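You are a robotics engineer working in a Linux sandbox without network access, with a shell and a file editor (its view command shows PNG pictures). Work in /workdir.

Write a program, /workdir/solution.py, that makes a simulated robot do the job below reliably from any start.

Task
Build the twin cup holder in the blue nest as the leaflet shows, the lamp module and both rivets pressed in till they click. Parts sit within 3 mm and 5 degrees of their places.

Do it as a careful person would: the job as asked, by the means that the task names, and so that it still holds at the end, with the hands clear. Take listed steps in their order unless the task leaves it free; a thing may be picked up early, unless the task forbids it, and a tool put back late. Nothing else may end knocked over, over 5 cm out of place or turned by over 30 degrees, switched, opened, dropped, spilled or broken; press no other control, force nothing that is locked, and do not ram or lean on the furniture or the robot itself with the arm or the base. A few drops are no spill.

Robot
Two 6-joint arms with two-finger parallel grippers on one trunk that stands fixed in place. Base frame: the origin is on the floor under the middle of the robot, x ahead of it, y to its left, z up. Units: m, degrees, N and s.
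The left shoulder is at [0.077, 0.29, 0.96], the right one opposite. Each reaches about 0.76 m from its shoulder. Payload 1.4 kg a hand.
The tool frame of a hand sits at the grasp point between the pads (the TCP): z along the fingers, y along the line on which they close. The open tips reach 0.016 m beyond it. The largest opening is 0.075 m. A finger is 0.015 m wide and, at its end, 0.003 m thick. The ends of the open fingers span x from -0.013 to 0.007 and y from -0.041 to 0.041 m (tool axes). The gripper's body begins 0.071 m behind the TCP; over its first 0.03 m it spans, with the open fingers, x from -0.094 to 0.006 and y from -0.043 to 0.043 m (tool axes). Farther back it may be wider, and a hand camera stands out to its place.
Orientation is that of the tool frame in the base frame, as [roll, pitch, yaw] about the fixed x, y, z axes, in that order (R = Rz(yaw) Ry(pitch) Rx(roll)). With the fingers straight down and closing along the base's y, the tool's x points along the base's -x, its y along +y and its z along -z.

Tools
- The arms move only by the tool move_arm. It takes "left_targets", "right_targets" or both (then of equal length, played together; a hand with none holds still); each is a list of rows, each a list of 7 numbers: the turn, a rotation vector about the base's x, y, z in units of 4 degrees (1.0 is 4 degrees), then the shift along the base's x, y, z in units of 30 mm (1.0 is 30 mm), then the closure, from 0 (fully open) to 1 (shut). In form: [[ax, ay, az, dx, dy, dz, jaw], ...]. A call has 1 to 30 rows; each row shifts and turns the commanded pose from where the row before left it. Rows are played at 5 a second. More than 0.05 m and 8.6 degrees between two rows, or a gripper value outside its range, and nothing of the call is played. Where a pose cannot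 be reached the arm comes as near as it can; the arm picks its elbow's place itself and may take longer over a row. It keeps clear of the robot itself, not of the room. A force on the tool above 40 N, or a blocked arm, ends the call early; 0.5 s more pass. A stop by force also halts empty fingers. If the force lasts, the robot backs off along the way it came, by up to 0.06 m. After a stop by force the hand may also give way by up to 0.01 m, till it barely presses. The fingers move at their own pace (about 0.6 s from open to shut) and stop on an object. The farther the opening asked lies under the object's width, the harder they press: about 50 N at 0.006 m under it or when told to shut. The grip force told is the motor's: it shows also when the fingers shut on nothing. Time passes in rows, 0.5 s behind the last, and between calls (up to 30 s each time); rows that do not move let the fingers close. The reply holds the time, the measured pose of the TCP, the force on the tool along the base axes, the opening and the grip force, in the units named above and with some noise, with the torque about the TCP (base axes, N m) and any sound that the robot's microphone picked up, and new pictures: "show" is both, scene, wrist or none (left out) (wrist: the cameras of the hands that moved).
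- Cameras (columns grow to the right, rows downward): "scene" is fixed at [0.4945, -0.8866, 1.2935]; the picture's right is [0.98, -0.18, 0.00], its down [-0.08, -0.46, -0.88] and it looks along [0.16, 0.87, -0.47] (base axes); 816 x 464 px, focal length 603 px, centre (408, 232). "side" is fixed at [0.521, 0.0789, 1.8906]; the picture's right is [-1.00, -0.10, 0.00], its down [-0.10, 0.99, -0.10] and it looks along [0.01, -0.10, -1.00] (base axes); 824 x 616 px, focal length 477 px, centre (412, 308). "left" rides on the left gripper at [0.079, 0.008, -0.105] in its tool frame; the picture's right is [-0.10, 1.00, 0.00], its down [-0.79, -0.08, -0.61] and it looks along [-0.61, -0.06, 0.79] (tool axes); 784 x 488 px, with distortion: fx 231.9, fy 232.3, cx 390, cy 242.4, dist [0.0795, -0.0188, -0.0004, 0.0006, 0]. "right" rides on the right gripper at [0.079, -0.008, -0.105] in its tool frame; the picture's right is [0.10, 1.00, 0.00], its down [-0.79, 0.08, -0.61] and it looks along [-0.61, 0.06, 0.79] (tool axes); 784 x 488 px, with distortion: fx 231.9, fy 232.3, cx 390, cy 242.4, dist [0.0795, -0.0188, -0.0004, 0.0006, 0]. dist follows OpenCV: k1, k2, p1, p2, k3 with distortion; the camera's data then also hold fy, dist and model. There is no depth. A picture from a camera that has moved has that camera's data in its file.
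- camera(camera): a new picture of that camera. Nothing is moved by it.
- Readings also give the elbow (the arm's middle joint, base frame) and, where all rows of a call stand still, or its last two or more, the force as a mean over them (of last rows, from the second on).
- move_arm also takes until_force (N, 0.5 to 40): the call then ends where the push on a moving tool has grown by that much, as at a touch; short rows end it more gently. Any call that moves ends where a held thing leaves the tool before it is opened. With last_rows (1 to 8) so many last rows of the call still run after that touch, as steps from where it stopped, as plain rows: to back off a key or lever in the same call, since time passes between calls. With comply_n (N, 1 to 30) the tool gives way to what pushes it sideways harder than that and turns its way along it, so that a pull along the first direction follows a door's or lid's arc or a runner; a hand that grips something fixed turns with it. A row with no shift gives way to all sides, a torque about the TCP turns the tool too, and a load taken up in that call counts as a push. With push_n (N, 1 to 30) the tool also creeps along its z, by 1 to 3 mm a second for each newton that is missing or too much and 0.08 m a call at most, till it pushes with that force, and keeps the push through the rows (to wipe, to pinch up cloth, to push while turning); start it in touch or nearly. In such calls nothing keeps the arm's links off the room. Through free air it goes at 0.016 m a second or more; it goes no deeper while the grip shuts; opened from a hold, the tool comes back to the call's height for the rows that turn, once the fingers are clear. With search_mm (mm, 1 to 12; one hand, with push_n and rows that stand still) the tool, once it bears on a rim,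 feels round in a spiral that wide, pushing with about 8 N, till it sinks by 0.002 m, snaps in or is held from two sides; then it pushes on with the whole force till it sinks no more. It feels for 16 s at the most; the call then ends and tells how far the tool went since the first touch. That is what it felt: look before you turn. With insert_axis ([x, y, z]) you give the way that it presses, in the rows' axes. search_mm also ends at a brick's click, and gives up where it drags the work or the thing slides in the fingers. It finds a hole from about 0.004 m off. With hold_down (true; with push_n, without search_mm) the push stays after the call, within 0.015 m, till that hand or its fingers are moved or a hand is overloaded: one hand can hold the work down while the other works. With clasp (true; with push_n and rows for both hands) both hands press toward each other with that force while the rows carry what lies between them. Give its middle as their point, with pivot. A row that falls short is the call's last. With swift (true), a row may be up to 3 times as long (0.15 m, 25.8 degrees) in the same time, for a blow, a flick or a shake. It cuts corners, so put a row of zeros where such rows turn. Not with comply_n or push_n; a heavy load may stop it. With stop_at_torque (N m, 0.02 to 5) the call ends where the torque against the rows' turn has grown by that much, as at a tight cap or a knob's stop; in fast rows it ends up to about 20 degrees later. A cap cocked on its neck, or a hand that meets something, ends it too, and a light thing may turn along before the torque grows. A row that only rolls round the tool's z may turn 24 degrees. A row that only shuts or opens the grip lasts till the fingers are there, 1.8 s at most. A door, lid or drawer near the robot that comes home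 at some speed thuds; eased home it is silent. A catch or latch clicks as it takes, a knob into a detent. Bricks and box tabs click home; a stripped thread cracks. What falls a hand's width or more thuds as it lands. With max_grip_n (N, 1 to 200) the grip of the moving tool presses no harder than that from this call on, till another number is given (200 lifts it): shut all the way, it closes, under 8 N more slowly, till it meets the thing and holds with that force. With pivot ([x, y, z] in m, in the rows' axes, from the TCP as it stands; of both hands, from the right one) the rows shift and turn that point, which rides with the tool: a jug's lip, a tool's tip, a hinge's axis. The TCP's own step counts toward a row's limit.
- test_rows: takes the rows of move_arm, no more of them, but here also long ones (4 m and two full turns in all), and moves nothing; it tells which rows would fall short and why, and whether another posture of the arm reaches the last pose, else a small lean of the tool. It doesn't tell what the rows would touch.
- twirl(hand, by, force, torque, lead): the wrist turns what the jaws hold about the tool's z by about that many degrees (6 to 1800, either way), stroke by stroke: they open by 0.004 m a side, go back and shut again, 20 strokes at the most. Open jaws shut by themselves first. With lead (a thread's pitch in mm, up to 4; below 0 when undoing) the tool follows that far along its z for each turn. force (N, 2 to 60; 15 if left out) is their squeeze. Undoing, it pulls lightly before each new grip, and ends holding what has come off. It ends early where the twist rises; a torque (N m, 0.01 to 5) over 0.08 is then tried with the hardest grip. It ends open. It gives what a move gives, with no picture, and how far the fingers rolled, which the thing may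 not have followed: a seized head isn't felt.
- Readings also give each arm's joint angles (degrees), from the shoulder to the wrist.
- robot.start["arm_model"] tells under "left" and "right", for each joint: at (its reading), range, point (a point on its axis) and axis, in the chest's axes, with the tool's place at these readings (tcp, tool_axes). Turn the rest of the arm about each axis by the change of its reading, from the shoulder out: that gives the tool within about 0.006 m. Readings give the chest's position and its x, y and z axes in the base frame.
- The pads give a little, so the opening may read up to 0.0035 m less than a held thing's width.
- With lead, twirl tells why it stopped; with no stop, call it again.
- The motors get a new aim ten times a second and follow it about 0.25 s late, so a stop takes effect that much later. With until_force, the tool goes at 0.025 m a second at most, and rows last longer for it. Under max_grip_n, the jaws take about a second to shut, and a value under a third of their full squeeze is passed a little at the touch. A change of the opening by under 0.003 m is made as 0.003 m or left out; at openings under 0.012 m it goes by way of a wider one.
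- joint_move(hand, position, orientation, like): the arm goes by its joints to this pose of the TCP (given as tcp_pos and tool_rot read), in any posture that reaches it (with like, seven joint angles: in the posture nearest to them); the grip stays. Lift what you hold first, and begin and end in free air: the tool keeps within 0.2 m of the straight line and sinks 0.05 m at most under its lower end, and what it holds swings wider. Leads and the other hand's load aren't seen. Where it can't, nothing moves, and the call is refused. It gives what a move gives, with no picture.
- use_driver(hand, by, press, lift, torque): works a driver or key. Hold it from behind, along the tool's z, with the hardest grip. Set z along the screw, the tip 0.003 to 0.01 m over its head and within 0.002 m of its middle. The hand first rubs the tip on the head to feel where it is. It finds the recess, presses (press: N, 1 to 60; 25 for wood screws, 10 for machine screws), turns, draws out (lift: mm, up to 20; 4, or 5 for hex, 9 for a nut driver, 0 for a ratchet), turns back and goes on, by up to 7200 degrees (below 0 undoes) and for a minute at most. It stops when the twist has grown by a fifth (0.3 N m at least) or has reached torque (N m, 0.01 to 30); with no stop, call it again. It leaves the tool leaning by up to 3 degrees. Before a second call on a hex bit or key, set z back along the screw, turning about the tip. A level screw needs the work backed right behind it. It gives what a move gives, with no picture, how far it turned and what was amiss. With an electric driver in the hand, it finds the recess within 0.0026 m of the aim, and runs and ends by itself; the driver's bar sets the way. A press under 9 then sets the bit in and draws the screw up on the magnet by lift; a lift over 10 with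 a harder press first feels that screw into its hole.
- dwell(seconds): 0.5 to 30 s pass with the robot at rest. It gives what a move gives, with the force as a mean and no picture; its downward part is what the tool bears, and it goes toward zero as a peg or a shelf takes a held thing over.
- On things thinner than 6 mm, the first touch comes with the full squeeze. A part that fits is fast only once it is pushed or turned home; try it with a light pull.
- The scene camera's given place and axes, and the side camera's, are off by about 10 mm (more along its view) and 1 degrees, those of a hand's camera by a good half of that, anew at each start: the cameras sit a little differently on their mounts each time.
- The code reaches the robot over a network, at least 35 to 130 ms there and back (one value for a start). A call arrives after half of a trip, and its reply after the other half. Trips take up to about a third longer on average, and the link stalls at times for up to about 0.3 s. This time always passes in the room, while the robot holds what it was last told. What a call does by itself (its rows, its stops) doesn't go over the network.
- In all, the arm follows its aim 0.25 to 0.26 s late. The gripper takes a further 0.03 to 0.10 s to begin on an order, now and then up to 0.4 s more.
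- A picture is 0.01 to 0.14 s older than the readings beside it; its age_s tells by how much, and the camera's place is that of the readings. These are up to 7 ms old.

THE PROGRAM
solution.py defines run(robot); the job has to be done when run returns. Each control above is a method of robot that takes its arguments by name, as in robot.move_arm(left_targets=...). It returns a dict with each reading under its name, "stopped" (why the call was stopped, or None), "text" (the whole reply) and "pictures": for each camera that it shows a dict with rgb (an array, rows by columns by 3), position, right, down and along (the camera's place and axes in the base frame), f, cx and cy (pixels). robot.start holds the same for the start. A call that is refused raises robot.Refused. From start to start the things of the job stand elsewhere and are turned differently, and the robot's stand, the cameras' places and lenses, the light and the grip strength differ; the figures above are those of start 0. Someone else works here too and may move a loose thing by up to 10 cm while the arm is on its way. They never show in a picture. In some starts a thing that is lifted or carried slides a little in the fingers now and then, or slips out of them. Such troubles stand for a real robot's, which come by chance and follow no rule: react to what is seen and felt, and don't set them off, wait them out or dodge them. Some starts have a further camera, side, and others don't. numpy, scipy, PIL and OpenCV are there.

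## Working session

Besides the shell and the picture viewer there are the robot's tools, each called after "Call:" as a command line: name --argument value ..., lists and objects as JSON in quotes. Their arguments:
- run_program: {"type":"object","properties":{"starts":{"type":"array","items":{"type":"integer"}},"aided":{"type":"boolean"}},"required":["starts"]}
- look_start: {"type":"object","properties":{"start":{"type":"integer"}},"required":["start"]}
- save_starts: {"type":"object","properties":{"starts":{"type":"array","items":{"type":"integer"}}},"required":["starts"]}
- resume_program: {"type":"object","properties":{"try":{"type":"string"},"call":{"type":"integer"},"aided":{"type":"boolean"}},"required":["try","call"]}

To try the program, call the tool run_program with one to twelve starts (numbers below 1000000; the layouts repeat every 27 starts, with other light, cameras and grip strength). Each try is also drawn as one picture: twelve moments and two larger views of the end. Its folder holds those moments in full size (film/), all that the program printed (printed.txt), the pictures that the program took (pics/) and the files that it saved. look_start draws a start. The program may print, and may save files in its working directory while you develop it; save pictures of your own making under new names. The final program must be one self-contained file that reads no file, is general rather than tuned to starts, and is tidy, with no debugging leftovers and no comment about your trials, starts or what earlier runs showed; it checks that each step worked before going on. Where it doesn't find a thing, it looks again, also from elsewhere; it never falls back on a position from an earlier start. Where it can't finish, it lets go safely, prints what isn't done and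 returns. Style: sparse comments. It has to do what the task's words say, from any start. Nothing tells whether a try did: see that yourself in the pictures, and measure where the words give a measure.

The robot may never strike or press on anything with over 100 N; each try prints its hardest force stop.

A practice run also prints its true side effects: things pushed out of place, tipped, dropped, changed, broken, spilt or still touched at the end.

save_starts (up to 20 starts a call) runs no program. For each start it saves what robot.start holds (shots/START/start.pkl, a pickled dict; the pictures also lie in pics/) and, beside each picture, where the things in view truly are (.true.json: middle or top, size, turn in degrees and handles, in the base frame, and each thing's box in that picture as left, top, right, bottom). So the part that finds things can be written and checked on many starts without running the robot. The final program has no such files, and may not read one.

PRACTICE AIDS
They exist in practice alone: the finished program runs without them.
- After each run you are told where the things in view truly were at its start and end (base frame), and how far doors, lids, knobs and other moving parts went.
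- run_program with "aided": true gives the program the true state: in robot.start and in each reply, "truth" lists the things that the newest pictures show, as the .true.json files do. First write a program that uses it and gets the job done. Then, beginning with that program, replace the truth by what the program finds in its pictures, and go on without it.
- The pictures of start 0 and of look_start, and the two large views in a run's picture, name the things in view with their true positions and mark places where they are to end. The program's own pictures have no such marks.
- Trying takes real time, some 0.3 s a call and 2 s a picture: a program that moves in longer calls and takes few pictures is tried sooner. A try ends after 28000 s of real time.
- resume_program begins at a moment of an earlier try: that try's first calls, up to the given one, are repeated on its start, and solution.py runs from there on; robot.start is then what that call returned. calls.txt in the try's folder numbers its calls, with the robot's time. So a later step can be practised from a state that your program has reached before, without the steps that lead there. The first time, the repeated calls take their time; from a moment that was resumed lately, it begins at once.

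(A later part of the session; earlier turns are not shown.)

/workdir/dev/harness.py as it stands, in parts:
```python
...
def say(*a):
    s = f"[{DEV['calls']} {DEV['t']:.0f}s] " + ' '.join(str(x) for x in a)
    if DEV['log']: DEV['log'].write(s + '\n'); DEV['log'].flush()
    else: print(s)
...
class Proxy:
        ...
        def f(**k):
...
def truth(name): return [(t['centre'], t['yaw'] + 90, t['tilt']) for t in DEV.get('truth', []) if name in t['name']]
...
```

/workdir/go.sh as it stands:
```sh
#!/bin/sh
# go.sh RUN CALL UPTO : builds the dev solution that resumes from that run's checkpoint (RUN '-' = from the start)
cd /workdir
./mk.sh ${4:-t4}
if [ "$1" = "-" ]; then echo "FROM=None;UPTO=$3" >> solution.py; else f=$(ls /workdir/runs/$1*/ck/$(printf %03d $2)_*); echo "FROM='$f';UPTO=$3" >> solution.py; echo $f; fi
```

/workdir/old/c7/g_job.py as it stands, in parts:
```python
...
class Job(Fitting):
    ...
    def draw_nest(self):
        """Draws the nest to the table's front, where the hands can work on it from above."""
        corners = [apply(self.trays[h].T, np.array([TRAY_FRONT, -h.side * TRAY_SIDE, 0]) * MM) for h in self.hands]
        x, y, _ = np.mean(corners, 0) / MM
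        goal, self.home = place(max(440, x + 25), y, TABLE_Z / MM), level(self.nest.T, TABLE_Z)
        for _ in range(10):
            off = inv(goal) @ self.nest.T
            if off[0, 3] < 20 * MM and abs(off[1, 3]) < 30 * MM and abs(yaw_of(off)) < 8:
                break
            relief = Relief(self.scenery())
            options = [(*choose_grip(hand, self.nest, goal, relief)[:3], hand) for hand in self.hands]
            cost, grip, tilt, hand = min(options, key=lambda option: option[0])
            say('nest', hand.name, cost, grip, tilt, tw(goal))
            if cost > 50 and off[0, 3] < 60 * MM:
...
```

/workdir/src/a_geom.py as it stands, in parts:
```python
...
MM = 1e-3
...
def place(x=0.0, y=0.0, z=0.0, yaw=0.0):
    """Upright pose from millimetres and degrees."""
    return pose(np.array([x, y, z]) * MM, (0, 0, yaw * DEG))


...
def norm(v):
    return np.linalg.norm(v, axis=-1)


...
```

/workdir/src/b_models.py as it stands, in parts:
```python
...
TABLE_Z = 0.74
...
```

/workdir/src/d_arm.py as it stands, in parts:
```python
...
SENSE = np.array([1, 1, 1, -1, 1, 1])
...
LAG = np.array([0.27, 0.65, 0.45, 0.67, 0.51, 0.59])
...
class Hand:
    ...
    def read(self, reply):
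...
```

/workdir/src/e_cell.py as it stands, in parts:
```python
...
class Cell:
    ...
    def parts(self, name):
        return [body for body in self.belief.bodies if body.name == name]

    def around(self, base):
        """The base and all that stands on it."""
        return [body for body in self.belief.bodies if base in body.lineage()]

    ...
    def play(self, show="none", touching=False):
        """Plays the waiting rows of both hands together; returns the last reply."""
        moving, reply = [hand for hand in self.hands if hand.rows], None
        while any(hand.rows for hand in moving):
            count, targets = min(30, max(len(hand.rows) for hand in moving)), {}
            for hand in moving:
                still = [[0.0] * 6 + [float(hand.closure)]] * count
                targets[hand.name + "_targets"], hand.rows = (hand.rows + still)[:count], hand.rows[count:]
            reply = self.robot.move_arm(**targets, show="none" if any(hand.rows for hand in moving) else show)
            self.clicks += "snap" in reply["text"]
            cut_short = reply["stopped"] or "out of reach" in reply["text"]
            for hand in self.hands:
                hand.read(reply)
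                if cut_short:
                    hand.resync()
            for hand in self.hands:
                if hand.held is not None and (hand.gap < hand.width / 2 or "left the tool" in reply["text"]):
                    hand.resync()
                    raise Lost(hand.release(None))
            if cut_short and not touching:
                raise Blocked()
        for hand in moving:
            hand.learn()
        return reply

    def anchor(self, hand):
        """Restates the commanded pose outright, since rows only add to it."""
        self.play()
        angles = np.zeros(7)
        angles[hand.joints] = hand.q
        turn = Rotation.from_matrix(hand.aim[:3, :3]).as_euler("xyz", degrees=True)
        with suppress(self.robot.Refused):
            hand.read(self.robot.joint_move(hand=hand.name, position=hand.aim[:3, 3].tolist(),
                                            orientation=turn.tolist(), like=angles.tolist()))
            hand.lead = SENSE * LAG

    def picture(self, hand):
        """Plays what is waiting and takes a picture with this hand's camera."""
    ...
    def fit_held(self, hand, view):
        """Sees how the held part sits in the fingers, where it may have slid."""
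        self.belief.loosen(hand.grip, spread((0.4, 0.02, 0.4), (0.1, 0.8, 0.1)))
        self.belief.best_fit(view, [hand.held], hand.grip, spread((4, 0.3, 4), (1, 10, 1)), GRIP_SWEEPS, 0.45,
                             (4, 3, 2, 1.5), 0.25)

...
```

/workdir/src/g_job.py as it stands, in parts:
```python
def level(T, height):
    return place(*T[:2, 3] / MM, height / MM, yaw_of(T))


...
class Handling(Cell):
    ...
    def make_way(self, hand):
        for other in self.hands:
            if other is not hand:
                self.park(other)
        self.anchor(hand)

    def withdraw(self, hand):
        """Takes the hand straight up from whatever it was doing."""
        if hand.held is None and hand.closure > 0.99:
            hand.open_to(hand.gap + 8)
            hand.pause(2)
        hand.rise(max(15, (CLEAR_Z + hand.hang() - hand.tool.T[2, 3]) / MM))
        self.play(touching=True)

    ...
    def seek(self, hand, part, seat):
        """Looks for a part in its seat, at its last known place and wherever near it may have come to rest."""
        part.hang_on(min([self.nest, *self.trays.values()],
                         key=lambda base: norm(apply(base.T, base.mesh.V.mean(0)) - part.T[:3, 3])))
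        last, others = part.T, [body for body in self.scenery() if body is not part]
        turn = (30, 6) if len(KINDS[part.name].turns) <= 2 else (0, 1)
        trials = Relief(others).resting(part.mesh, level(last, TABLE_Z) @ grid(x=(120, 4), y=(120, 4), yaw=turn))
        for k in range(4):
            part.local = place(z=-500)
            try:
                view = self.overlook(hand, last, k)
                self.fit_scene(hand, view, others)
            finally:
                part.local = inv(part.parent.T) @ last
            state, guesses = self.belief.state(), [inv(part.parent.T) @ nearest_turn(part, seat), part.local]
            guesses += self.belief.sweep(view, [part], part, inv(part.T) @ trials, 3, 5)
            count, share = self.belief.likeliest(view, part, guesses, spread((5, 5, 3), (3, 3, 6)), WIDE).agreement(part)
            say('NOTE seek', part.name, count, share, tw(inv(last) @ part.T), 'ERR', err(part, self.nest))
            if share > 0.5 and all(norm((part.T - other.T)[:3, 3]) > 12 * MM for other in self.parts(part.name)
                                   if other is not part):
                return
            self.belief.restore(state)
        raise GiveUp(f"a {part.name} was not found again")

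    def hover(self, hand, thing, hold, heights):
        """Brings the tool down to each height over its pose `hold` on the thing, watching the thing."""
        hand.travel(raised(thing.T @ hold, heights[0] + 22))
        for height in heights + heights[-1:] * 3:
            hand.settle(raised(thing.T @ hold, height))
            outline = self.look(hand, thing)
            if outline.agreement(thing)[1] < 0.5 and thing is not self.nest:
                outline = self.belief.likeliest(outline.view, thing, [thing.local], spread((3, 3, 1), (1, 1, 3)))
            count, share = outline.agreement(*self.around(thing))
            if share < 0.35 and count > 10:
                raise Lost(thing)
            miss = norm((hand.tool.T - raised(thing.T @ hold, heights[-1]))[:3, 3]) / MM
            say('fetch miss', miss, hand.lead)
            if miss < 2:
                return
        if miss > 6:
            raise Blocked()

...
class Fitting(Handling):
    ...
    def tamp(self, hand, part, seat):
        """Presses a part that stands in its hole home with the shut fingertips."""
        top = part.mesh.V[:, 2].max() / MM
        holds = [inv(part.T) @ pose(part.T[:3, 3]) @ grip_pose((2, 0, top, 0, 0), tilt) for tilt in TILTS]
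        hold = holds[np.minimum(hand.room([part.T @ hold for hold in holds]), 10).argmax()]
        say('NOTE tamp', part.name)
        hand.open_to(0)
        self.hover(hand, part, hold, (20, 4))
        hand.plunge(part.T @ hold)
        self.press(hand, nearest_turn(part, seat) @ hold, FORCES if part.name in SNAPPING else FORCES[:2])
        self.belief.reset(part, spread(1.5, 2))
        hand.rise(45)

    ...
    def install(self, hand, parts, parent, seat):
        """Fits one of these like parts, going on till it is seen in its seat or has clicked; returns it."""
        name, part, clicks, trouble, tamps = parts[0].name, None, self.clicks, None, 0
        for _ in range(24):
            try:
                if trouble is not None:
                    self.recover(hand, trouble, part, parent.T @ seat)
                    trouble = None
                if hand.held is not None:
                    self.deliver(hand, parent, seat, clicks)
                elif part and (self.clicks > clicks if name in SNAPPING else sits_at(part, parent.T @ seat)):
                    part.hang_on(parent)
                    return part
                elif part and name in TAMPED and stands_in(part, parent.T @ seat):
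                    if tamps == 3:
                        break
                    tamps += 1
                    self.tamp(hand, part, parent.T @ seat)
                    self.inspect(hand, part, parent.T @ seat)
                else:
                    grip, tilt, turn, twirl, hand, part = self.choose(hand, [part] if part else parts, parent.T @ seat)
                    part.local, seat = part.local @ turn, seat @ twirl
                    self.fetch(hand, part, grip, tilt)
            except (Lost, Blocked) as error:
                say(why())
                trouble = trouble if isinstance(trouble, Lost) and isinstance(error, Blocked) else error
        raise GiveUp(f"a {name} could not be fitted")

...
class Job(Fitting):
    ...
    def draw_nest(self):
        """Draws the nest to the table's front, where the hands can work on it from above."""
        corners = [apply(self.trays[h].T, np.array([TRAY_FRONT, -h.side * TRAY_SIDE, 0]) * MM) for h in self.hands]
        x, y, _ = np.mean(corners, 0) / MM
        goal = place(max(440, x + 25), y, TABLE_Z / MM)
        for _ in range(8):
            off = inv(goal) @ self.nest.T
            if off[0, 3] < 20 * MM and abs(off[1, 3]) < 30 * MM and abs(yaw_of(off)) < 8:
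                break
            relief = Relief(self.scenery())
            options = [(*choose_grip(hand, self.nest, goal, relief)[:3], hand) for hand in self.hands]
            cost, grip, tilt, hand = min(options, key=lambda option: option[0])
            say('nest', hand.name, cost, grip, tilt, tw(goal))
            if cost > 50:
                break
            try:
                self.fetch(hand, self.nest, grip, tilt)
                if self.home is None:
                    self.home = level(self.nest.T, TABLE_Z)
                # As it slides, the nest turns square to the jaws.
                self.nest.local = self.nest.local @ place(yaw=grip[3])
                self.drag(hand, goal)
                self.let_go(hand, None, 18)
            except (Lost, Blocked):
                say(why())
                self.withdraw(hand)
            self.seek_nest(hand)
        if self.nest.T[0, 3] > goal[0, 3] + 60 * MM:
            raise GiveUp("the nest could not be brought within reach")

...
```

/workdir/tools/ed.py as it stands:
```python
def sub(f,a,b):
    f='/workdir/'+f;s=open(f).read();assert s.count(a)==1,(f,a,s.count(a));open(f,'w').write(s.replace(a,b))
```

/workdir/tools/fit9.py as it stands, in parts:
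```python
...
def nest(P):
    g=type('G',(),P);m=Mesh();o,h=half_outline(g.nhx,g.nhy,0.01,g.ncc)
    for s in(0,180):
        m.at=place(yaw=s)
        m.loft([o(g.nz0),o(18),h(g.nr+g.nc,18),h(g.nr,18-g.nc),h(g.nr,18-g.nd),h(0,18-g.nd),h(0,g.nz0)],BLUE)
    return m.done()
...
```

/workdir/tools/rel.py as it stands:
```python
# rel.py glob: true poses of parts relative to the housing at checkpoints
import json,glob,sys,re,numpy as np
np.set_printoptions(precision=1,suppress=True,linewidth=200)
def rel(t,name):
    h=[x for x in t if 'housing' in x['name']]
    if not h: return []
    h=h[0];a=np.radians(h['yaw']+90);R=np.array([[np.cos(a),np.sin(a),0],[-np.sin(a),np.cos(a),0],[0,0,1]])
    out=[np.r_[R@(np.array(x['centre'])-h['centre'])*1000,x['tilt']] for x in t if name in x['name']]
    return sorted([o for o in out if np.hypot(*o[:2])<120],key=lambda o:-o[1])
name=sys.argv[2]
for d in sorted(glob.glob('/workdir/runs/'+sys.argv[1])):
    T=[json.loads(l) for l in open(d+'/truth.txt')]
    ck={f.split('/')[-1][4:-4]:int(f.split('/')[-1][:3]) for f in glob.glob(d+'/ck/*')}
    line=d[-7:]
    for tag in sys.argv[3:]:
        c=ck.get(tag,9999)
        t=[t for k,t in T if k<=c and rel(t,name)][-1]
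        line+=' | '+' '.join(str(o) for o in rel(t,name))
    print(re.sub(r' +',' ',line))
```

```bash
cd /workdir && python3 - <<'E'
exec(open('tools/ed.py').read())
sub('src/e_cell.py','''GRIP_SWEEPS, 0.45,
                             (4, 3, 2, 1.5), 0.25)''','''GRIP_SWEEPS, 0.66,
                             (4, 3, 2, 1.5), 0.2)''')
sub('src/e_cell.py','self.clicks += "snap" in reply["text"]','self.clicks += ("snap" in reply["text"]) - ("heard: pop" in reply["text"])')
sub('src/e_cell.py','''    def around(self, base):''','''    def mistaken(self, part):
        """Whether the part's estimate has settled on another of its kind."""
        return any(norm((part.T - other.T)[:3, 3]) < 30 * MM for other in self.parts(part.name) if other is not part)

    def around(self, base):''')
sub('src/g_job.py','''            if share > 0.5 and all(norm((part.T - other.T)[:3, 3]) > 12 * MM for other in self.parts(part.name)
                                   if other is not part):
''','''            if share > 0.5 and not self.mistaken(part):
''')
sub('src/g_job.py','''            if share < 0.35 and count > 10:
''','''            if share < 0.35 and count > 10 or self.mistaken(thing):
''')
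sub('src/g_job.py','''        if hand.held is None and hand.closure > 0.99:
''','''        hand.lead = SENSE * LAG
        if hand.held is None and hand.closure > 0.99:
''')
sub('src/g_job.py','''                    tamps += 1
''','''                    tamps += 1
                    hand = min(self.hands, key=lambda hand: norm((hand.links[0] - part.T)[:2, 3]))
''')
sub('src/g_job.py','''        say('NOTE tamp', part.name)
''','''        say('NOTE tamp', part.name)
        self.make_way(hand)
''')
sub('src/g_job.py','''        goal = place(max(440, x + 25), y, TABLE_Z / MM)
''','''        goal, self.home = place(max(440, x + 25), y, TABLE_Z / MM), level(self.nest.T, TABLE_Z)
''')
sub('src/g_job.py','''                if self.home is None:
                    self.home = level(self.nest.T, TABLE_Z)
''','')
E
./go.sh - 0 0; python3 tools/rel.py '028*' mat 14rivet end | cut -c1-150;  python3 - <<'E'
import json,glob
for d in sorted(glob.glob('/workdir/runs/028*')):
    T=[json.loads(l) for l in open(d+'/truth.txt')]
    c=[int(f.split('/')[-1][:3]) for f in glob.glob(d+'/ck/*14rivet*')][0]
    out=[]
    for lim in (c,9999):
        t=[t for k,t in T if k<=lim and sum('mat' in x['name'] for x in t)==2 and any('housing' in x['name'] for x in t)][-1]
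        h=[x['yaw'] for x in t if 'housing' in x['name']][0]
        out.append([x['yaw']-h for x in t if 'mat' in x['name']])
    print(d[-7:],out)
E
```

```text
start11 | [ -1. 56. -20. 0.] [ -2. -56. -20. 0.] | [ -2.9 56.1 -20. 0. ] [ -2.2 -55.7 -20. 0. ]
start12 | [ -2. 56. -20. 0.] [ -1. -57. -20. 0.] | [ -1.1 56.6 -20. 0. ] [ -1.7 -55.2 -20. 0. ]
start16 | [ -0. 56. -20. 0.] [ -1. -56. -20. 0.] | [ -2.2 55.5 -20. 0. ] [ -1.8 -55.1 -20. 0. ]
start17 | [ -1. 56. -20. 0.] [ -1. -55. -20. 0.] | [ -2. 56. -20. 0.] [ -2. -55. -20. 0.]
start20 | [ 1. 55. -20. 0.] [ -1. -56. -20. 0.] | [ -2. 56. -20. 0.] [ -2. -55. -20. 0.]
start21 | [ 0. 56. -20. 0.] [ -2. -55. -20. 0.] | [ -1.7 55.6 -20. 0. ] [ -1.4 -55.8 -20. 0. ]
start22 | [ -1. 55. -20. 0.] [ -1. -58. -20. 0.] | [ -2.1 55.2 -20. 0. ] [ -1.9 -56. -20. 0. ]
start24 | [ -0. 55. -20. 0.] [ -0. -58. -20. 0.] | [ -1.9 56. -20. 0. ] [ -1.2 -55.2 -20. 0. ]
start25 | [ -2.1 55.1 -20. 0. ] [ -0.9 -55. -20. 0. ] | [ -2. 56. -20. 0.] [ -2. -55. -20. 0.]
start26 | [ -1. 55. -20. 0.] [ 1. -58. -20. 0.] | [ -2.7 55.3 -20. 0. ] [ -1.3 -55.9 -20. 0. ]
_start4 | [ 0. 56. -20. 0.] [ 0. -56. -20. 0.] | [ -1.9 56.3 -20. 0. ] [ -2.4 -54.9 -20. 0. ]
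_start8 | [ -1. 56. -20. 0.] [ -2. -56. -20. 0.] | [ -2. 56. -20. 0.] [ -3. -55.1 -20. 0. ]
start11 [[0.0, 0.0], [1.0, 0.0]]
start12 [[0.0, -1.0], [0.0, -3.0]]
start16 [[0.0, 0.0], [1.0, -1.0]]
start17 [[0.0, 0.0], [1.0, -2.0]]
start20 [[2.0, 0.0], [4.0, 0.0]]
start21 [[0.0, 0.0], [2.0, -1.0]]
start22 [[1.0, -1.0], [2.0, -3.0]]
start24 [[0.0, -2.0], [2.0, -2.0]]
start25 [[0.0, 0.0], [1.0, -3.0]]
start26 [[0.0, -4.0], [4.0, -5.0]]
_start4 [[0.0, 0.0], [1.0, -1.0]]
_start8 [[0.0, 0.0], [1.0, -2.0]]
```

Call:
run_program --starts '[0]' --aided true

```text
start 0: the program ran to its end; ended at 44 s after 21 calls; force stops 0; side effects: none; picture: runs/029_start0/film.png
truly, at the start (base frame, m): assembly nest middle [0.648, 0.032, 0.749], turned -94.0 degrees; holder housing middle [0.686, 0.341, 0.798], turned -91.0 degrees; trim plate middle [0.688, -0.251, 0.773], turned -92.0 degrees; well mat middle [0.553, 0.429, 0.774], turned -91.0 degrees; light ring middle [0.552, 0.318, 0.773], turned -91.0 degrees; centring finger middle [0.461, 0.433, 0.774], turned -91.0 degrees; centring finger middle [0.46, 0.378, 0.774], turned -91.0 degrees; centring finger middle [0.46, 0.323, 0.774], turned -91.0 degrees; well mat middle [0.557, -0.159, 0.774], turned -92.0 degrees; light ring middle [0.553, -0.27, 0.773], turned -92.0 degrees; centring finger middle [0.465, -0.153, 0.774], turned -92.0 degrees; centring finger middle [0.463, -0.208, 0.774], turned -92.0 degrees; centring finger middle [0.461, -0.263, 0.774], turned -92.0 degrees; push rivet middle [0.551, 0.232, 0.758], turned -91.0 degrees; push rivet middle [0.55, -0.356, 0.758], turned -92.0 degrees; lamp module middle [0.465, -0.328, 0.761], turned -92.0 degrees
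truly, at the end (base frame, m): assembly nest middle [0.469, 0.055, 0.749], turned -90.0 degrees; holder housing middle [0.686, 0.341, 0.798], turned -91.0 degrees; trim plate middle [0.688, -0.251, 0.773], turned -92.0 degrees; well mat middle [0.553, 0.429, 0.774], turned -91.0 degrees; light ring middle [0.552, 0.318, 0.773], turned -91.0 degrees; centring finger middle [0.461, 0.433, 0.774], turned -91.0 degrees; centring finger middle [0.46, 0.378, 0.774], turned -91.0 degrees; centring finger middle [0.46, 0.323, 0.774], turned -91.0 degrees; well mat middle [0.557, -0.159, 0.774], turned -92.0 degrees; light ring middle [0.553, -0.27, 0.773], turned -92.0 degrees; centring finger middle [0.465, -0.153, 0.774], turned -92.0 degrees; centring finger middle [0.463, -0.208, 0.774], turned -92.0 degrees; centring finger middle [0.461, -0.263, 0.774], turned -92.0 degrees; push rivet middle [0.551, 0.232, 0.758], turned -91.0 degrees; push rivet middle [0.55, -0.356, 0.758], turned -92.0 degrees; lamp module middle [0.465, -0.328, 0.761], turned -92.0 degrees
```

```bash
cd /workdir && ls && wc -l src/*.py && cat go.sh mk.sh
```

```text
__pycache__
dev
go.sh
mk.sh
old
pics
runs
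shots
solution.py
src
start0
tools
v
  154 src/a_geom.py
  139 src/b_models.py
  316 src/c_vision.py
  212 src/d_arm.py
  221 src/e_cell.py
  108 src/f_plan.py
  475 src/g_job.py
 1625 total
#!/bin/sh
# go.sh RUN CALL UPTO : builds the dev solution that resumes from that run's checkpoint (RUN '-' = from the start)
cd /workdir
./mk.sh ${4:-t4}
if [ "$1" = "-" ]; then echo "FROM=None;UPTO=$3" >> solution.py; else f=$(ls /workdir/runs/$1*/ck/$(printf %03d $2)_*); echo "FROM='$f';UPTO=$3" >> solution.py; echo $f; fi
#!/bin/sh
# mk.sh [dev file]: builds solution.py
cd /workdir
if [ -n "$1" ]; then cat src/*.py dev/harness.py dev/$1.py > solution.py; else cat src/*.py > solution.py; fi
python3 -m py_compile solution.py
```

```bash
cd /workdir && cat src/g_job.py
```

```text
def level(T, height):
    return place(*T[:2, 3] / MM, height / MM, yaw_of(T))


def towards(T, goal, shift, turn):
    """The pose that lies at most so many millimetres and degrees from T on the way to the goal."""
    way, angle = (goal[:3, 3] - T[:3, 3]) / MM, yaw_of(inv(T) @ goal)
    way *= min(1, shift / max(norm(way), 1e-6))
    return place(*way) @ T @ place(yaw=np.clip(angle, -turn, turn))


def astray(part, T):
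    """How far (mm) the part's corners lie sideways from where they would be at the pose T."""
    return norm((apply(part.T, part.mesh.V) - apply(T, part.mesh.V))[:, :2]).max() / MM


def height_over(part, T):
    return (inv(T) @ part.T)[2, 3] / MM


def nearest_turn(part, T):
    """The pose T, turned by the part's symmetry to match the part best."""
    return min((T @ turn for turn in KINDS[part.name].turns), key=lambda to: abs(yaw_of(inv(to) @ part.T)))


def sits_at(part, T):
    off, slack = inv(nearest_turn(part, T)) @ part.T, KINDS[part.name].slack
    turned = part.name == "mat" and abs(yaw_of(off)) > 4
    return norm(off[:2, 3]) < 2 * slack * MM and off[2, 3] < slack * MM and lean_of(off) < 2 * slack and not turned


def stands_in(part, T):
    """Whether the part has entered its seat, home or not."""
    return astray(part, nearest_turn(part, T)) < 6 and height_over(part, T) < KINDS[part.name].caught


class Handling(Cell):
    """Finding, taking and letting go."""

    def park(self, hand):
        goal = tool_pose((330, hand.side * 380, 980), 0, 10)
        if norm((goal - hand.tool.T)[:3, 3]) > 40 * MM:
            hand.travel(goal)

    def make_way(self, hand):
        for other in self.hands:
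            if other is not hand:
                self.park(other)
        self.anchor(hand)

    def withdraw(self, hand):
        """Takes the hand straight up from whatever it was doing."""
        hand.lead = SENSE * LAG
        if hand.held is None and hand.closure > 0.99:
            hand.open_to(hand.gap + 8)
            hand.pause(2)
        hand.rise(max(15, (CLEAR_Z + hand.hang() - hand.tool.T[2, 3]) / MM))
        self.play(touching=True)

    def overlook(self, hand, T, k):
        """A picture of a place from the k-th viewpoint."""
        x, y, _ = T[:3, 3] / MM
        back, aside, up = ((30, 0, 930), (80, 70, 950), (90, -60, 990), (0, 40, 990))[k]
        point = np.array([np.clip(x - back, 290, 470), hand.side * max(hand.side * y + aside, 20), up])
        views = [tool_pose(point - [shy, 0, 0], np.arctan2(y - point[1], 250) / DEG, tilt)
                 for shy in (0, 30, 60) for tilt in (12, 22, 32)]
        self.make_way(hand)
        if hand.held is None:
            hand.open_to(75)
        hand.travel(views[np.minimum(hand.room(views), 15).argmax()])
        hand.pause(2)
        return self.picture(hand)

    def seek_nest(self, hand):
        for k in range(4):
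            view = self.overlook(hand, self.nest.T, k)
            self.fit_scene(hand, view, [body for tray in self.trays.values() for body in self.around(tray)])
            if self.find_nest(view):
                say('nest at', tw(self.nest.T))
                return
        raise GiveUp("the nest was not found again")

    def seek(self, hand, part, seat):
        """Looks for a part in its seat, at its last known place and wherever near it may have come to rest."""
        part.hang_on(min([self.nest, *self.trays.values()],
                         key=lambda base: norm(apply(base.T, base.mesh.V.mean(0)) - part.T[:3, 3])))
        last, others = part.T, [body for body in self.scenery() if body is not part]
        turn = (30, 6) if len(KINDS[part.name].turns) <= 2 else (0, 1)
        trials = Relief(others).resting(part.mesh, level(last, TABLE_Z) @ grid(x=(120, 4), y=(120, 4), yaw=turn))
        for k in range(4):
            part.local = place(z=-500)
            try:
                view = self.overlook(hand, last, k)
                self.fit_scene(hand, view, others)
            finally:
                part.local = inv(part.parent.T) @ last
            state, guesses = self.belief.state(), [inv(part.parent.T) @ nearest_turn(part, seat), part.local]
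            guesses += self.belief.sweep(view, [part], part, inv(part.T) @ trials, 3, 5)
            count, share = self.belief.likeliest(view, part, guesses, spread((5, 5, 3), (3, 3, 6)), WIDE).agreement(part)
            say('NOTE seek', part.name, count, share, tw(inv(last) @ part.T), 'ERR', err(part, self.nest))
            if share > 0.5 and not self.mistaken(part):
                return
            self.belief.restore(state)
        raise GiveUp(f"a {part.name} was not found again")

    def hover(self, hand, thing, hold, heights):
        """Brings the tool down to each height over its pose `hold` on the thing, watching the thing."""
        hand.travel(raised(thing.T @ hold, heights[0] + 22))
        for height in heights + heights[-1:] * 3:
            hand.settle(raised(thing.T @ hold, height))
            outline = self.look(hand, thing)
            if outline.agreement(thing)[1] < 0.5 and thing is not self.nest:
                outline = self.belief.likeliest(outline.view, thing, [thing.local], spread((3, 3, 1), (1, 1, 3)))
            count, share = outline.agreement(*self.around(thing))
            if share < 0.35 and count > 10 or self.mistaken(thing):
                raise Lost(thing)
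            miss = norm((hand.tool.T - raised(thing.T @ hold, heights[-1]))[:3, 3]) / MM
            say('fetch miss', miss, hand.lead)
            if miss < 2:
                return
        if miss > 6:
            raise Blocked()

    def fetch(self, hand, part, grip, tilt):
        """Lowers the open fingers round a part and grips it."""
        hold, over = grip_pose(grip, tilt), part.mesh.V[:, 2].max() / MM - grip[2] + 4
        self.make_way(hand)
        hand.open_to(grip[4] + KINDS[part.name].play)
        self.hover(hand, part, hold, (over + 32, over))
        hand.plunge(part.T @ hold)
        self.play(touching=True)
        say('at part', tw(inv(part.T @ hold) @ hand.tool.T))
        for _ in range(2):
            if (hand.tool.T - part.T @ hold)[2, 3] > 2.5 * MM:
                hand.top_up(part.T @ hold)
                self.play(touching=True)
                say('topped', tw(inv(part.T @ hold) @ hand.tool.T))
        if (hand.tool.T - part.T @ hold)[2, 3] > 4.5 * MM:
            raise Blocked()
        hand.open_to(0)
        hand.pause(2)
        self.play(touching=True)
        say('gap', hand.gap)
        if abs(hand.gap + 0.7 - grip[4]) > min(3, grip[4] / 2):
            raise Lost(part)
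        hand.grip.local, ideal = pose(PAD), inv(hold @ pose(PAD))
        off = twist(part.pose_in(hand.grip) @ inv(ideal)) * [1, 0, 1, 0, 1, 0]
        hand.take(part, pose(off[:3], off[3:]) @ ideal)
        self.belief.reset(part, spread(0, 0))
        self.belief.reset(hand.grip, spread((1, 0.5, 1), (0.7, 2, 0.7)))

    def let_go(self, hand, parent, play=7):
        part = hand.release(parent)
        self.belief.reset(part, spread(1.5, 2))
        hand.bear(hand.q, np.zeros(3))
        hand.pause()
        hand.open_to(hand.gap + play + 1 + 2 * (part.name in ("mat", "plate")))
        hand.pause(2)
        self.play(touching=True)
        hand.rise(45)


class Fitting(Handling):
    """Putting parts into their seats."""

    def shake(self, hand, goal):
        """Bears lightly down on the held part while circling, so that it finds its way in."""
        q = hand.solve([goal], hand.q)[0][0]
        hand.bear(q, np.array([0, 0, -4]))
        for angle in np.arange(12) * 60 * DEG:
            hand.bear(q, np.array([1.2 * np.cos(angle), 1.2 * np.sin(angle), -4]), 1)
        hand.bear(q, np.array([0, 0, -3]), 1)
        self.play(touching=True)

    def lower(self, hand, parent, seat, nudge):
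        """Lines the held part up over its seat and puts it in; tells whether it went in."""
        part, kind = hand.held, KINDS[hand.held.name]

        def over(height):
            return raised(parent.T @ seat @ nudge, height) @ hand.tool.pose_in(part)

        hand.settle(over(kind.entry + 32))
        self.look(hand, parent)
        for k in range(7):
            hand.settle(over(kind.entry + 5))
            self.look(hand, parent)
            say('place miss', astray(part, parent.T @ seat @ nudge).round(2), tw(inv(parent.T @ seat) @ part.T), hand.lead, 'grip', tw(inv(pose(PAD)) @ hand.grip.local), 'ERR', err(part, parent))
            if astray(part, parent.T @ seat @ nudge) < 0.9 + 0.15 * k:
                break
        if astray(part, parent.T @ seat @ nudge) > 4:
            return False
        hand.plunge(over(-1))
        self.play(touching=True)
        say('plunged', tw(inv(parent.T @ seat) @ part.T))
        if height_over(part, parent.T @ seat) > 1.5 and part.name not in ("ring", "plate"):
            self.shake(hand, over(height_over(part, parent.T @ seat) - 2))
            say('shaken', tw(inv(parent.T @ seat) @ part.T))
        self.look(hand, parent)
        say('seen', tw(inv(parent.T @ seat) @ part.T), 'ERR', err(part, parent))
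        return stands_in(part, parent.T @ seat)

    def insert(self, hand, parent, seat):
        """Carries the held part to a seat and tries it there, a little aside if need be; tells whether it went in."""
        hand.rise(30)
        hand.travel(raised(parent.T @ seat, KINDS[hand.held.name].entry + 54) @ hand.tool.pose_in(hand.held))
        for x, y in ((0, 0), (0, 0), (-1.3, 0), (1.3, 0), (0, 1.3), (0, -1.3)):
            if self.lower(hand, parent, seat, place(x, y)):
                return True
            hand.rise(25)
        return False

    def put_back(self, hand):
        """Sets the held part down where it was taken from."""
        part, (parent, local) = hand.held, hand.picked_at
        say('NOTE put back', part.name)
        try:
            placed = self.insert(hand, parent, local)
        except (Lost, Blocked):
            if hand.held is None:
                raise
            placed = False
        if not placed:
            over = raised(parent.T @ local, KINDS[part.name].entry + 5) @ hand.tool.pose_in(part)
            hand.travel(raised(over, 22))
            hand.settle(over)
            self.play(touching=True)
            hand.plunge(parent.T @ local @ hand.tool.pose_in(part))
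            self.play(touching=True)
        self.let_go(hand, parent)

    def press(self, hand, goal, forces):
        """Presses straight down, harder and harder, till there is a click."""
        q, clicks = hand.solve([goal], hand.q)[0][0], self.clicks
        for force in forces:
            hand.bear(q, np.array([0, 0, -force]))
            stopped = self.play(touching=True)["stopped"]
            say('press', force, hand.force, hand.last - hand.q, tw(inv(goal) @ hand.tool.T))
            if stopped or self.clicks > clicks:
                break
        hand.bear(hand.q, np.array([0, 0, -1]))
        self.play(touching=True)

    def tamp(self, hand, part, seat):
        """Presses a part that stands in its hole home with the shut fingertips."""
        top = part.mesh.V[:, 2].max() / MM
        holds = [inv(part.T) @ pose(part.T[:3, 3]) @ grip_pose((2, 0, top, 0, 0), tilt) for tilt in TILTS]
        hold = holds[np.minimum(hand.room([part.T @ hold for hold in holds]), 10).argmax()]
        say('NOTE tamp', part.name)
        self.make_way(hand)
        hand.open_to(0)
        self.hover(hand, part, hold, (20, 4))
        hand.plunge(part.T @ hold)
        self.press(hand, nearest_turn(part, seat) @ hold, FORCES if part.name in SNAPPING else FORCES[:2])
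        self.belief.reset(part, spread(1.5, 2))
        hand.rise(45)

    def inspect(self, hand, part, seat):
        """Sees where a part that was let go has come to rest."""
        outline = self.look(hand, part.parent)
        if outline.agreement(part)[1] < 0.6 or not sits_at(part, seat):
            guesses = [inv(part.parent.T) @ nearest_turn(part, seat), part.local]
            outline = self.belief.likeliest(outline.view, part, guesses, spread(1, 1.5))
        count, share = outline.agreement(part)
        say('RESULT', part.name, tw(inv(seat) @ part.T), count, share)
        if share < 0.35 and count > 15:
            raise Lost(part)

    def deliver(self, hand, parent, seat, clicks):
        """Takes the held part to its seat and leaves it there, or else where it came from."""
        part = hand.held
        if not self.insert(hand, parent, seat):
            self.put_back(hand)
            return
        if part.name in SNAPPING and self.clicks == clicks:
            self.press(hand, parent.T @ seat @ hand.tool.pose_in(part), FORCES)
            self.look(hand, parent)
        self.let_go(hand, parent)
        self.inspect(hand, part, parent.T @ seat)

    def choose(self, owner, parts, seat):
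        """The hand and part that suit a seat best, with the grip, the tilt and the turns at both ends."""
        relief, options = Relief(self.scenery()), []
        for hand in sorted(self.hands, key=lambda hand: hand is not owner):
            for part in parts:
                if not options or min(option[0] for option in options) > 8:
                    options.append((*choose_grip(hand, part, seat, relief), hand, part))
        cost, *choice = min(options, key=lambda option: option[0])
        say('INSTALL', parts[0].name, choice[4].name, cost, choice[0], choice[1], yaw_of(choice[2]), yaw_of(choice[3]))
        if cost > 50:
            raise GiveUp(f"a {parts[0].name} lies where it cannot be taken")
        return choice

    def install(self, hand, parts, parent, seat):
        """Fits one of these like parts, going on till it is seen in its seat or has clicked; returns it."""
        name, part, clicks, trouble, tamps = parts[0].name, None, self.clicks, None, 0
        for _ in range(24):
            try:
                if trouble is not None:
                    self.recover(hand, trouble, part, parent.T @ seat)
                    trouble = None
                if hand.held is not None:
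                    self.deliver(hand, parent, seat, clicks)
                elif part and (self.clicks > clicks if name in SNAPPING else sits_at(part, parent.T @ seat)):
                    part.hang_on(parent)
                    return part
                elif part and name in TAMPED and stands_in(part, parent.T @ seat):
                    if tamps == 3:
                        break
                    tamps += 1
                    hand = min(self.hands, key=lambda hand: norm((hand.links[0] - part.T)[:2, 3]))
                    self.tamp(hand, part, parent.T @ seat)
                    self.inspect(hand, part, parent.T @ seat)
                else:
                    grip, tilt, turn, twirl, hand, part = self.choose(hand, [part] if part else parts, parent.T @ seat)
                    part.local, seat = part.local @ turn, seat @ twirl
                    self.fetch(hand, part, grip, tilt)
            except (Lost, Blocked) as error:
                say(why())
                trouble = trouble if isinstance(trouble, Lost) and isinstance(error, Blocked) else error
        raise GiveUp(f"a {name} could not be fitted")

    def recover(self, hand, trouble, part, seat):
        """Gets the hands clear and looks for whatever went missing."""
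        for each in self.hands if isinstance(trouble, Blocked) else [hand]:
            self.withdraw(each)
        if isinstance(trouble, Blocked):
            self.anchor(hand)
        elif trouble.thing is part:
            self.seek(hand, part, seat)
        else:
            self.seek_nest(hand)


class Job(Fitting):
    def __init__(self, robot):
        super().__init__(robot)
        self.housing, self.home, self.fitted = self.parts("housing")[0], None, []

    def drag(self, hand, goal):
        """Slides the gripped nest along the table."""
        hold, force = hand.tool.pose_in(self.nest), 11
        heading = unit((goal - self.nest.T)[:3, 3])
        for _ in range(20):
            here = level(self.nest.T, TABLE_Z)
            way = (goal - here)[:3, 3]
            say('slide', tw(here), force, hand.last - hand.q, tw(inv(here @ hold) @ hand.tool.T), hand.force)
            if way @ heading < 8 * MM:
                break
            target = towards(here, goal, 35, abs(yaw_of(inv(here) @ goal)) * 45 * MM / norm(way)) @ hold
            hand.bear(hand.solve([target], hand.q)[0][0], force * (unit(way) + [0, 0, 0.55]), 5)
            if self.play(touching=True)["stopped"]:
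                break
            force = np.clip(force + 0.1 * (target - hand.tool.T)[:3, 3] @ unit(way) / MM, 5, 20)

    def shove(self, hand, hold, goal):
        """Slides the nest with fingertips that only bear on it, adjusting the push along and up as it goes."""
        start, aim, push, lift = self.nest.T, 0, 6, 0
        way, turn = (goal - start)[:3, 3] / MM, abs(yaw_of(inv(start) @ goal))
        for _ in range(40):
            target = towards(start, goal, aim, turn * aim / norm(way)) @ hold
            hand.bear(hand.solve([target], hand.q)[0][0], push * unit(way) + [0, 0, lift], 4)
            stopped = self.play(touching=True)["stopped"]
            short = (target - hand.tool.T)[:3, 3] / MM
            done = min(aim, norm(way)) - short @ unit(way)
            self.nest.local = towards(start, goal, max(done, 0), turn * max(done, 0) / norm(way))
            say('haul', done, push, lift, short, hand.force)
            if stopped or done > norm(way) - 8 or short[2] < -6 or push == 14 and short @ unit(way) > 12:
                return
            push, lift = np.clip(push + 0.12 * (short @ unit(way) - 3), 2, 14), np.clip(lift + 0.3 * short[2], -4, 6)
            aim = done + 15

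    def draw_nest(self):
        """Draws the nest to the table's front, where the hands can work on it from above."""
        corners = [apply(self.trays[h].T, np.array([TRAY_FRONT, -h.side * TRAY_SIDE, 0]) * MM) for h in self.hands]
        x, y, _ = np.mean(corners, 0) / MM
        goal, self.home = place(max(440, x + 25), y, TABLE_Z / MM), level(self.nest.T, TABLE_Z)
        for _ in range(8):
            off = inv(goal) @ self.nest.T
            if off[0, 3] < 20 * MM and abs(off[1, 3]) < 30 * MM and abs(yaw_of(off)) < 8:
                break
            relief = Relief(self.scenery())
            options = [(*choose_grip(hand, self.nest, goal, relief)[:3], hand) for hand in self.hands]
            cost, grip, tilt, hand = min(options, key=lambda option: option[0])
            say('nest', hand.name, cost, grip, tilt, tw(goal))
            if cost > 50:
                break
            try:
                self.fetch(hand, self.nest, grip, tilt)
                # As it slides, the nest turns square to the jaws.
                self.nest.local = self.nest.local @ place(yaw=grip[3])
                self.drag(hand, goal)
                self.let_go(hand, None, 18)
            except (Lost, Blocked):
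                say(why())
                self.withdraw(hand)
            self.seek_nest(hand)
        if self.nest.T[0, 3] > goal[0, 3] + 60 * MM:
            raise GiveUp("the nest could not be brought within reach")

    def return_nest(self):
        """Pushes the nest back to where it stood, with the open fingertips on its front face."""
        hold = grip_pose((-NEST_X - 7, 0, 5.5, 0, 0), 50)
        for _ in range(6):
            if self.home is None or (self.home - self.nest.T)[0, 3] < 25 * MM:
                break
            hand = max(self.hands, key=lambda hand: hand.room([self.nest.T @ hold, self.home @ hold]).min())
            try:
                self.make_way(hand)
                hand.open_to(75)
                self.hover(hand, self.nest, place(-15) @ hold, (115, 50, 8))
                hand.plunge(self.nest.T @ place(-15) @ hold)
                self.play(touching=True)
                say('down', tw(inv(self.nest.T) @ hand.tool.T @ inv(hold)))
                hand.glide((self.nest.T @ place(3) @ hold - hand.tool.T)[:3, 3] / MM)
                self.play(touching=True)
                say('contact', tw(inv(self.nest.T) @ hand.tool.T @ inv(hold)), hand.force)
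                self.shove(hand, hold, self.home)
                hand.bear(hand.solve([self.nest.T @ place(-25, 0, 8) @ hold], hand.q)[0][0], np.zeros(3), 4)
                hand.slide(self.nest.T @ place(-45, 0, 100) @ hold)
                self.play(touching=True)
            except (Lost, Blocked):
                say(why())
                self.withdraw(hand)
            self.seek_nest(hand)
        if self.home is not None and norm((self.home - self.nest.T)[:2, 3]) > 45 * MM:
            raise GiveUp("the nest is not back in its place")

    def steps(self):
        """The leaflet's order of work."""
        left, right = self.hands
        steps = [(left, "housing", self.nest, place(z=RECESS_Z))]
        for name in ("mat", "finger", "lamp", "ring", "plate", "rivet"):
            for hand in [right] if name in ("lamp", "plate") else self.hands:
                steps += [(hand, name, self.housing, seat) for seat in seats(hand.side)[name]]
        return steps

    def step(self, hand, name, parent, seat):
        parts = [part for part in dict.fromkeys(self.kits[hand] + self.parts(name))
                 if part.name == name and part not in self.fitted]
        self.fitted.append(self.install(hand, parts, parent, seat))

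    def build(self):
        self.survey()
        self.draw_nest()
        for step in self.steps():
            self.step(*step)

    def free_hands(self):
        for hand in self.hands:
            if hand.held is not None:
                self.put_back(hand)
            self.withdraw(hand)

    def stand_clear(self):
        for hand in self.hands:
            self.park(hand)
        self.play(touching=True)


def run(robot):
    job, troubles = Job(robot), []
    for stage in (job.build, job.free_hands, job.return_nest, job.stand_clear):
        try:
            stage()
        except (GiveUp, Lost, Blocked, robot.Refused) as trouble:
            say('GIVEUP', repr(trouble))
            troubles.append(str(trouble))
            for hand in job.hands:
                hand.resync()
    missing = [name for _, name, _, _ in job.steps()[len(job.fitted):]]
    if missing:
        troubles.append("not fitted: " + ", ".join(missing))
    print("Not done: " + "; ".join(troubles) if troubles else "The cup holder is built.")
```

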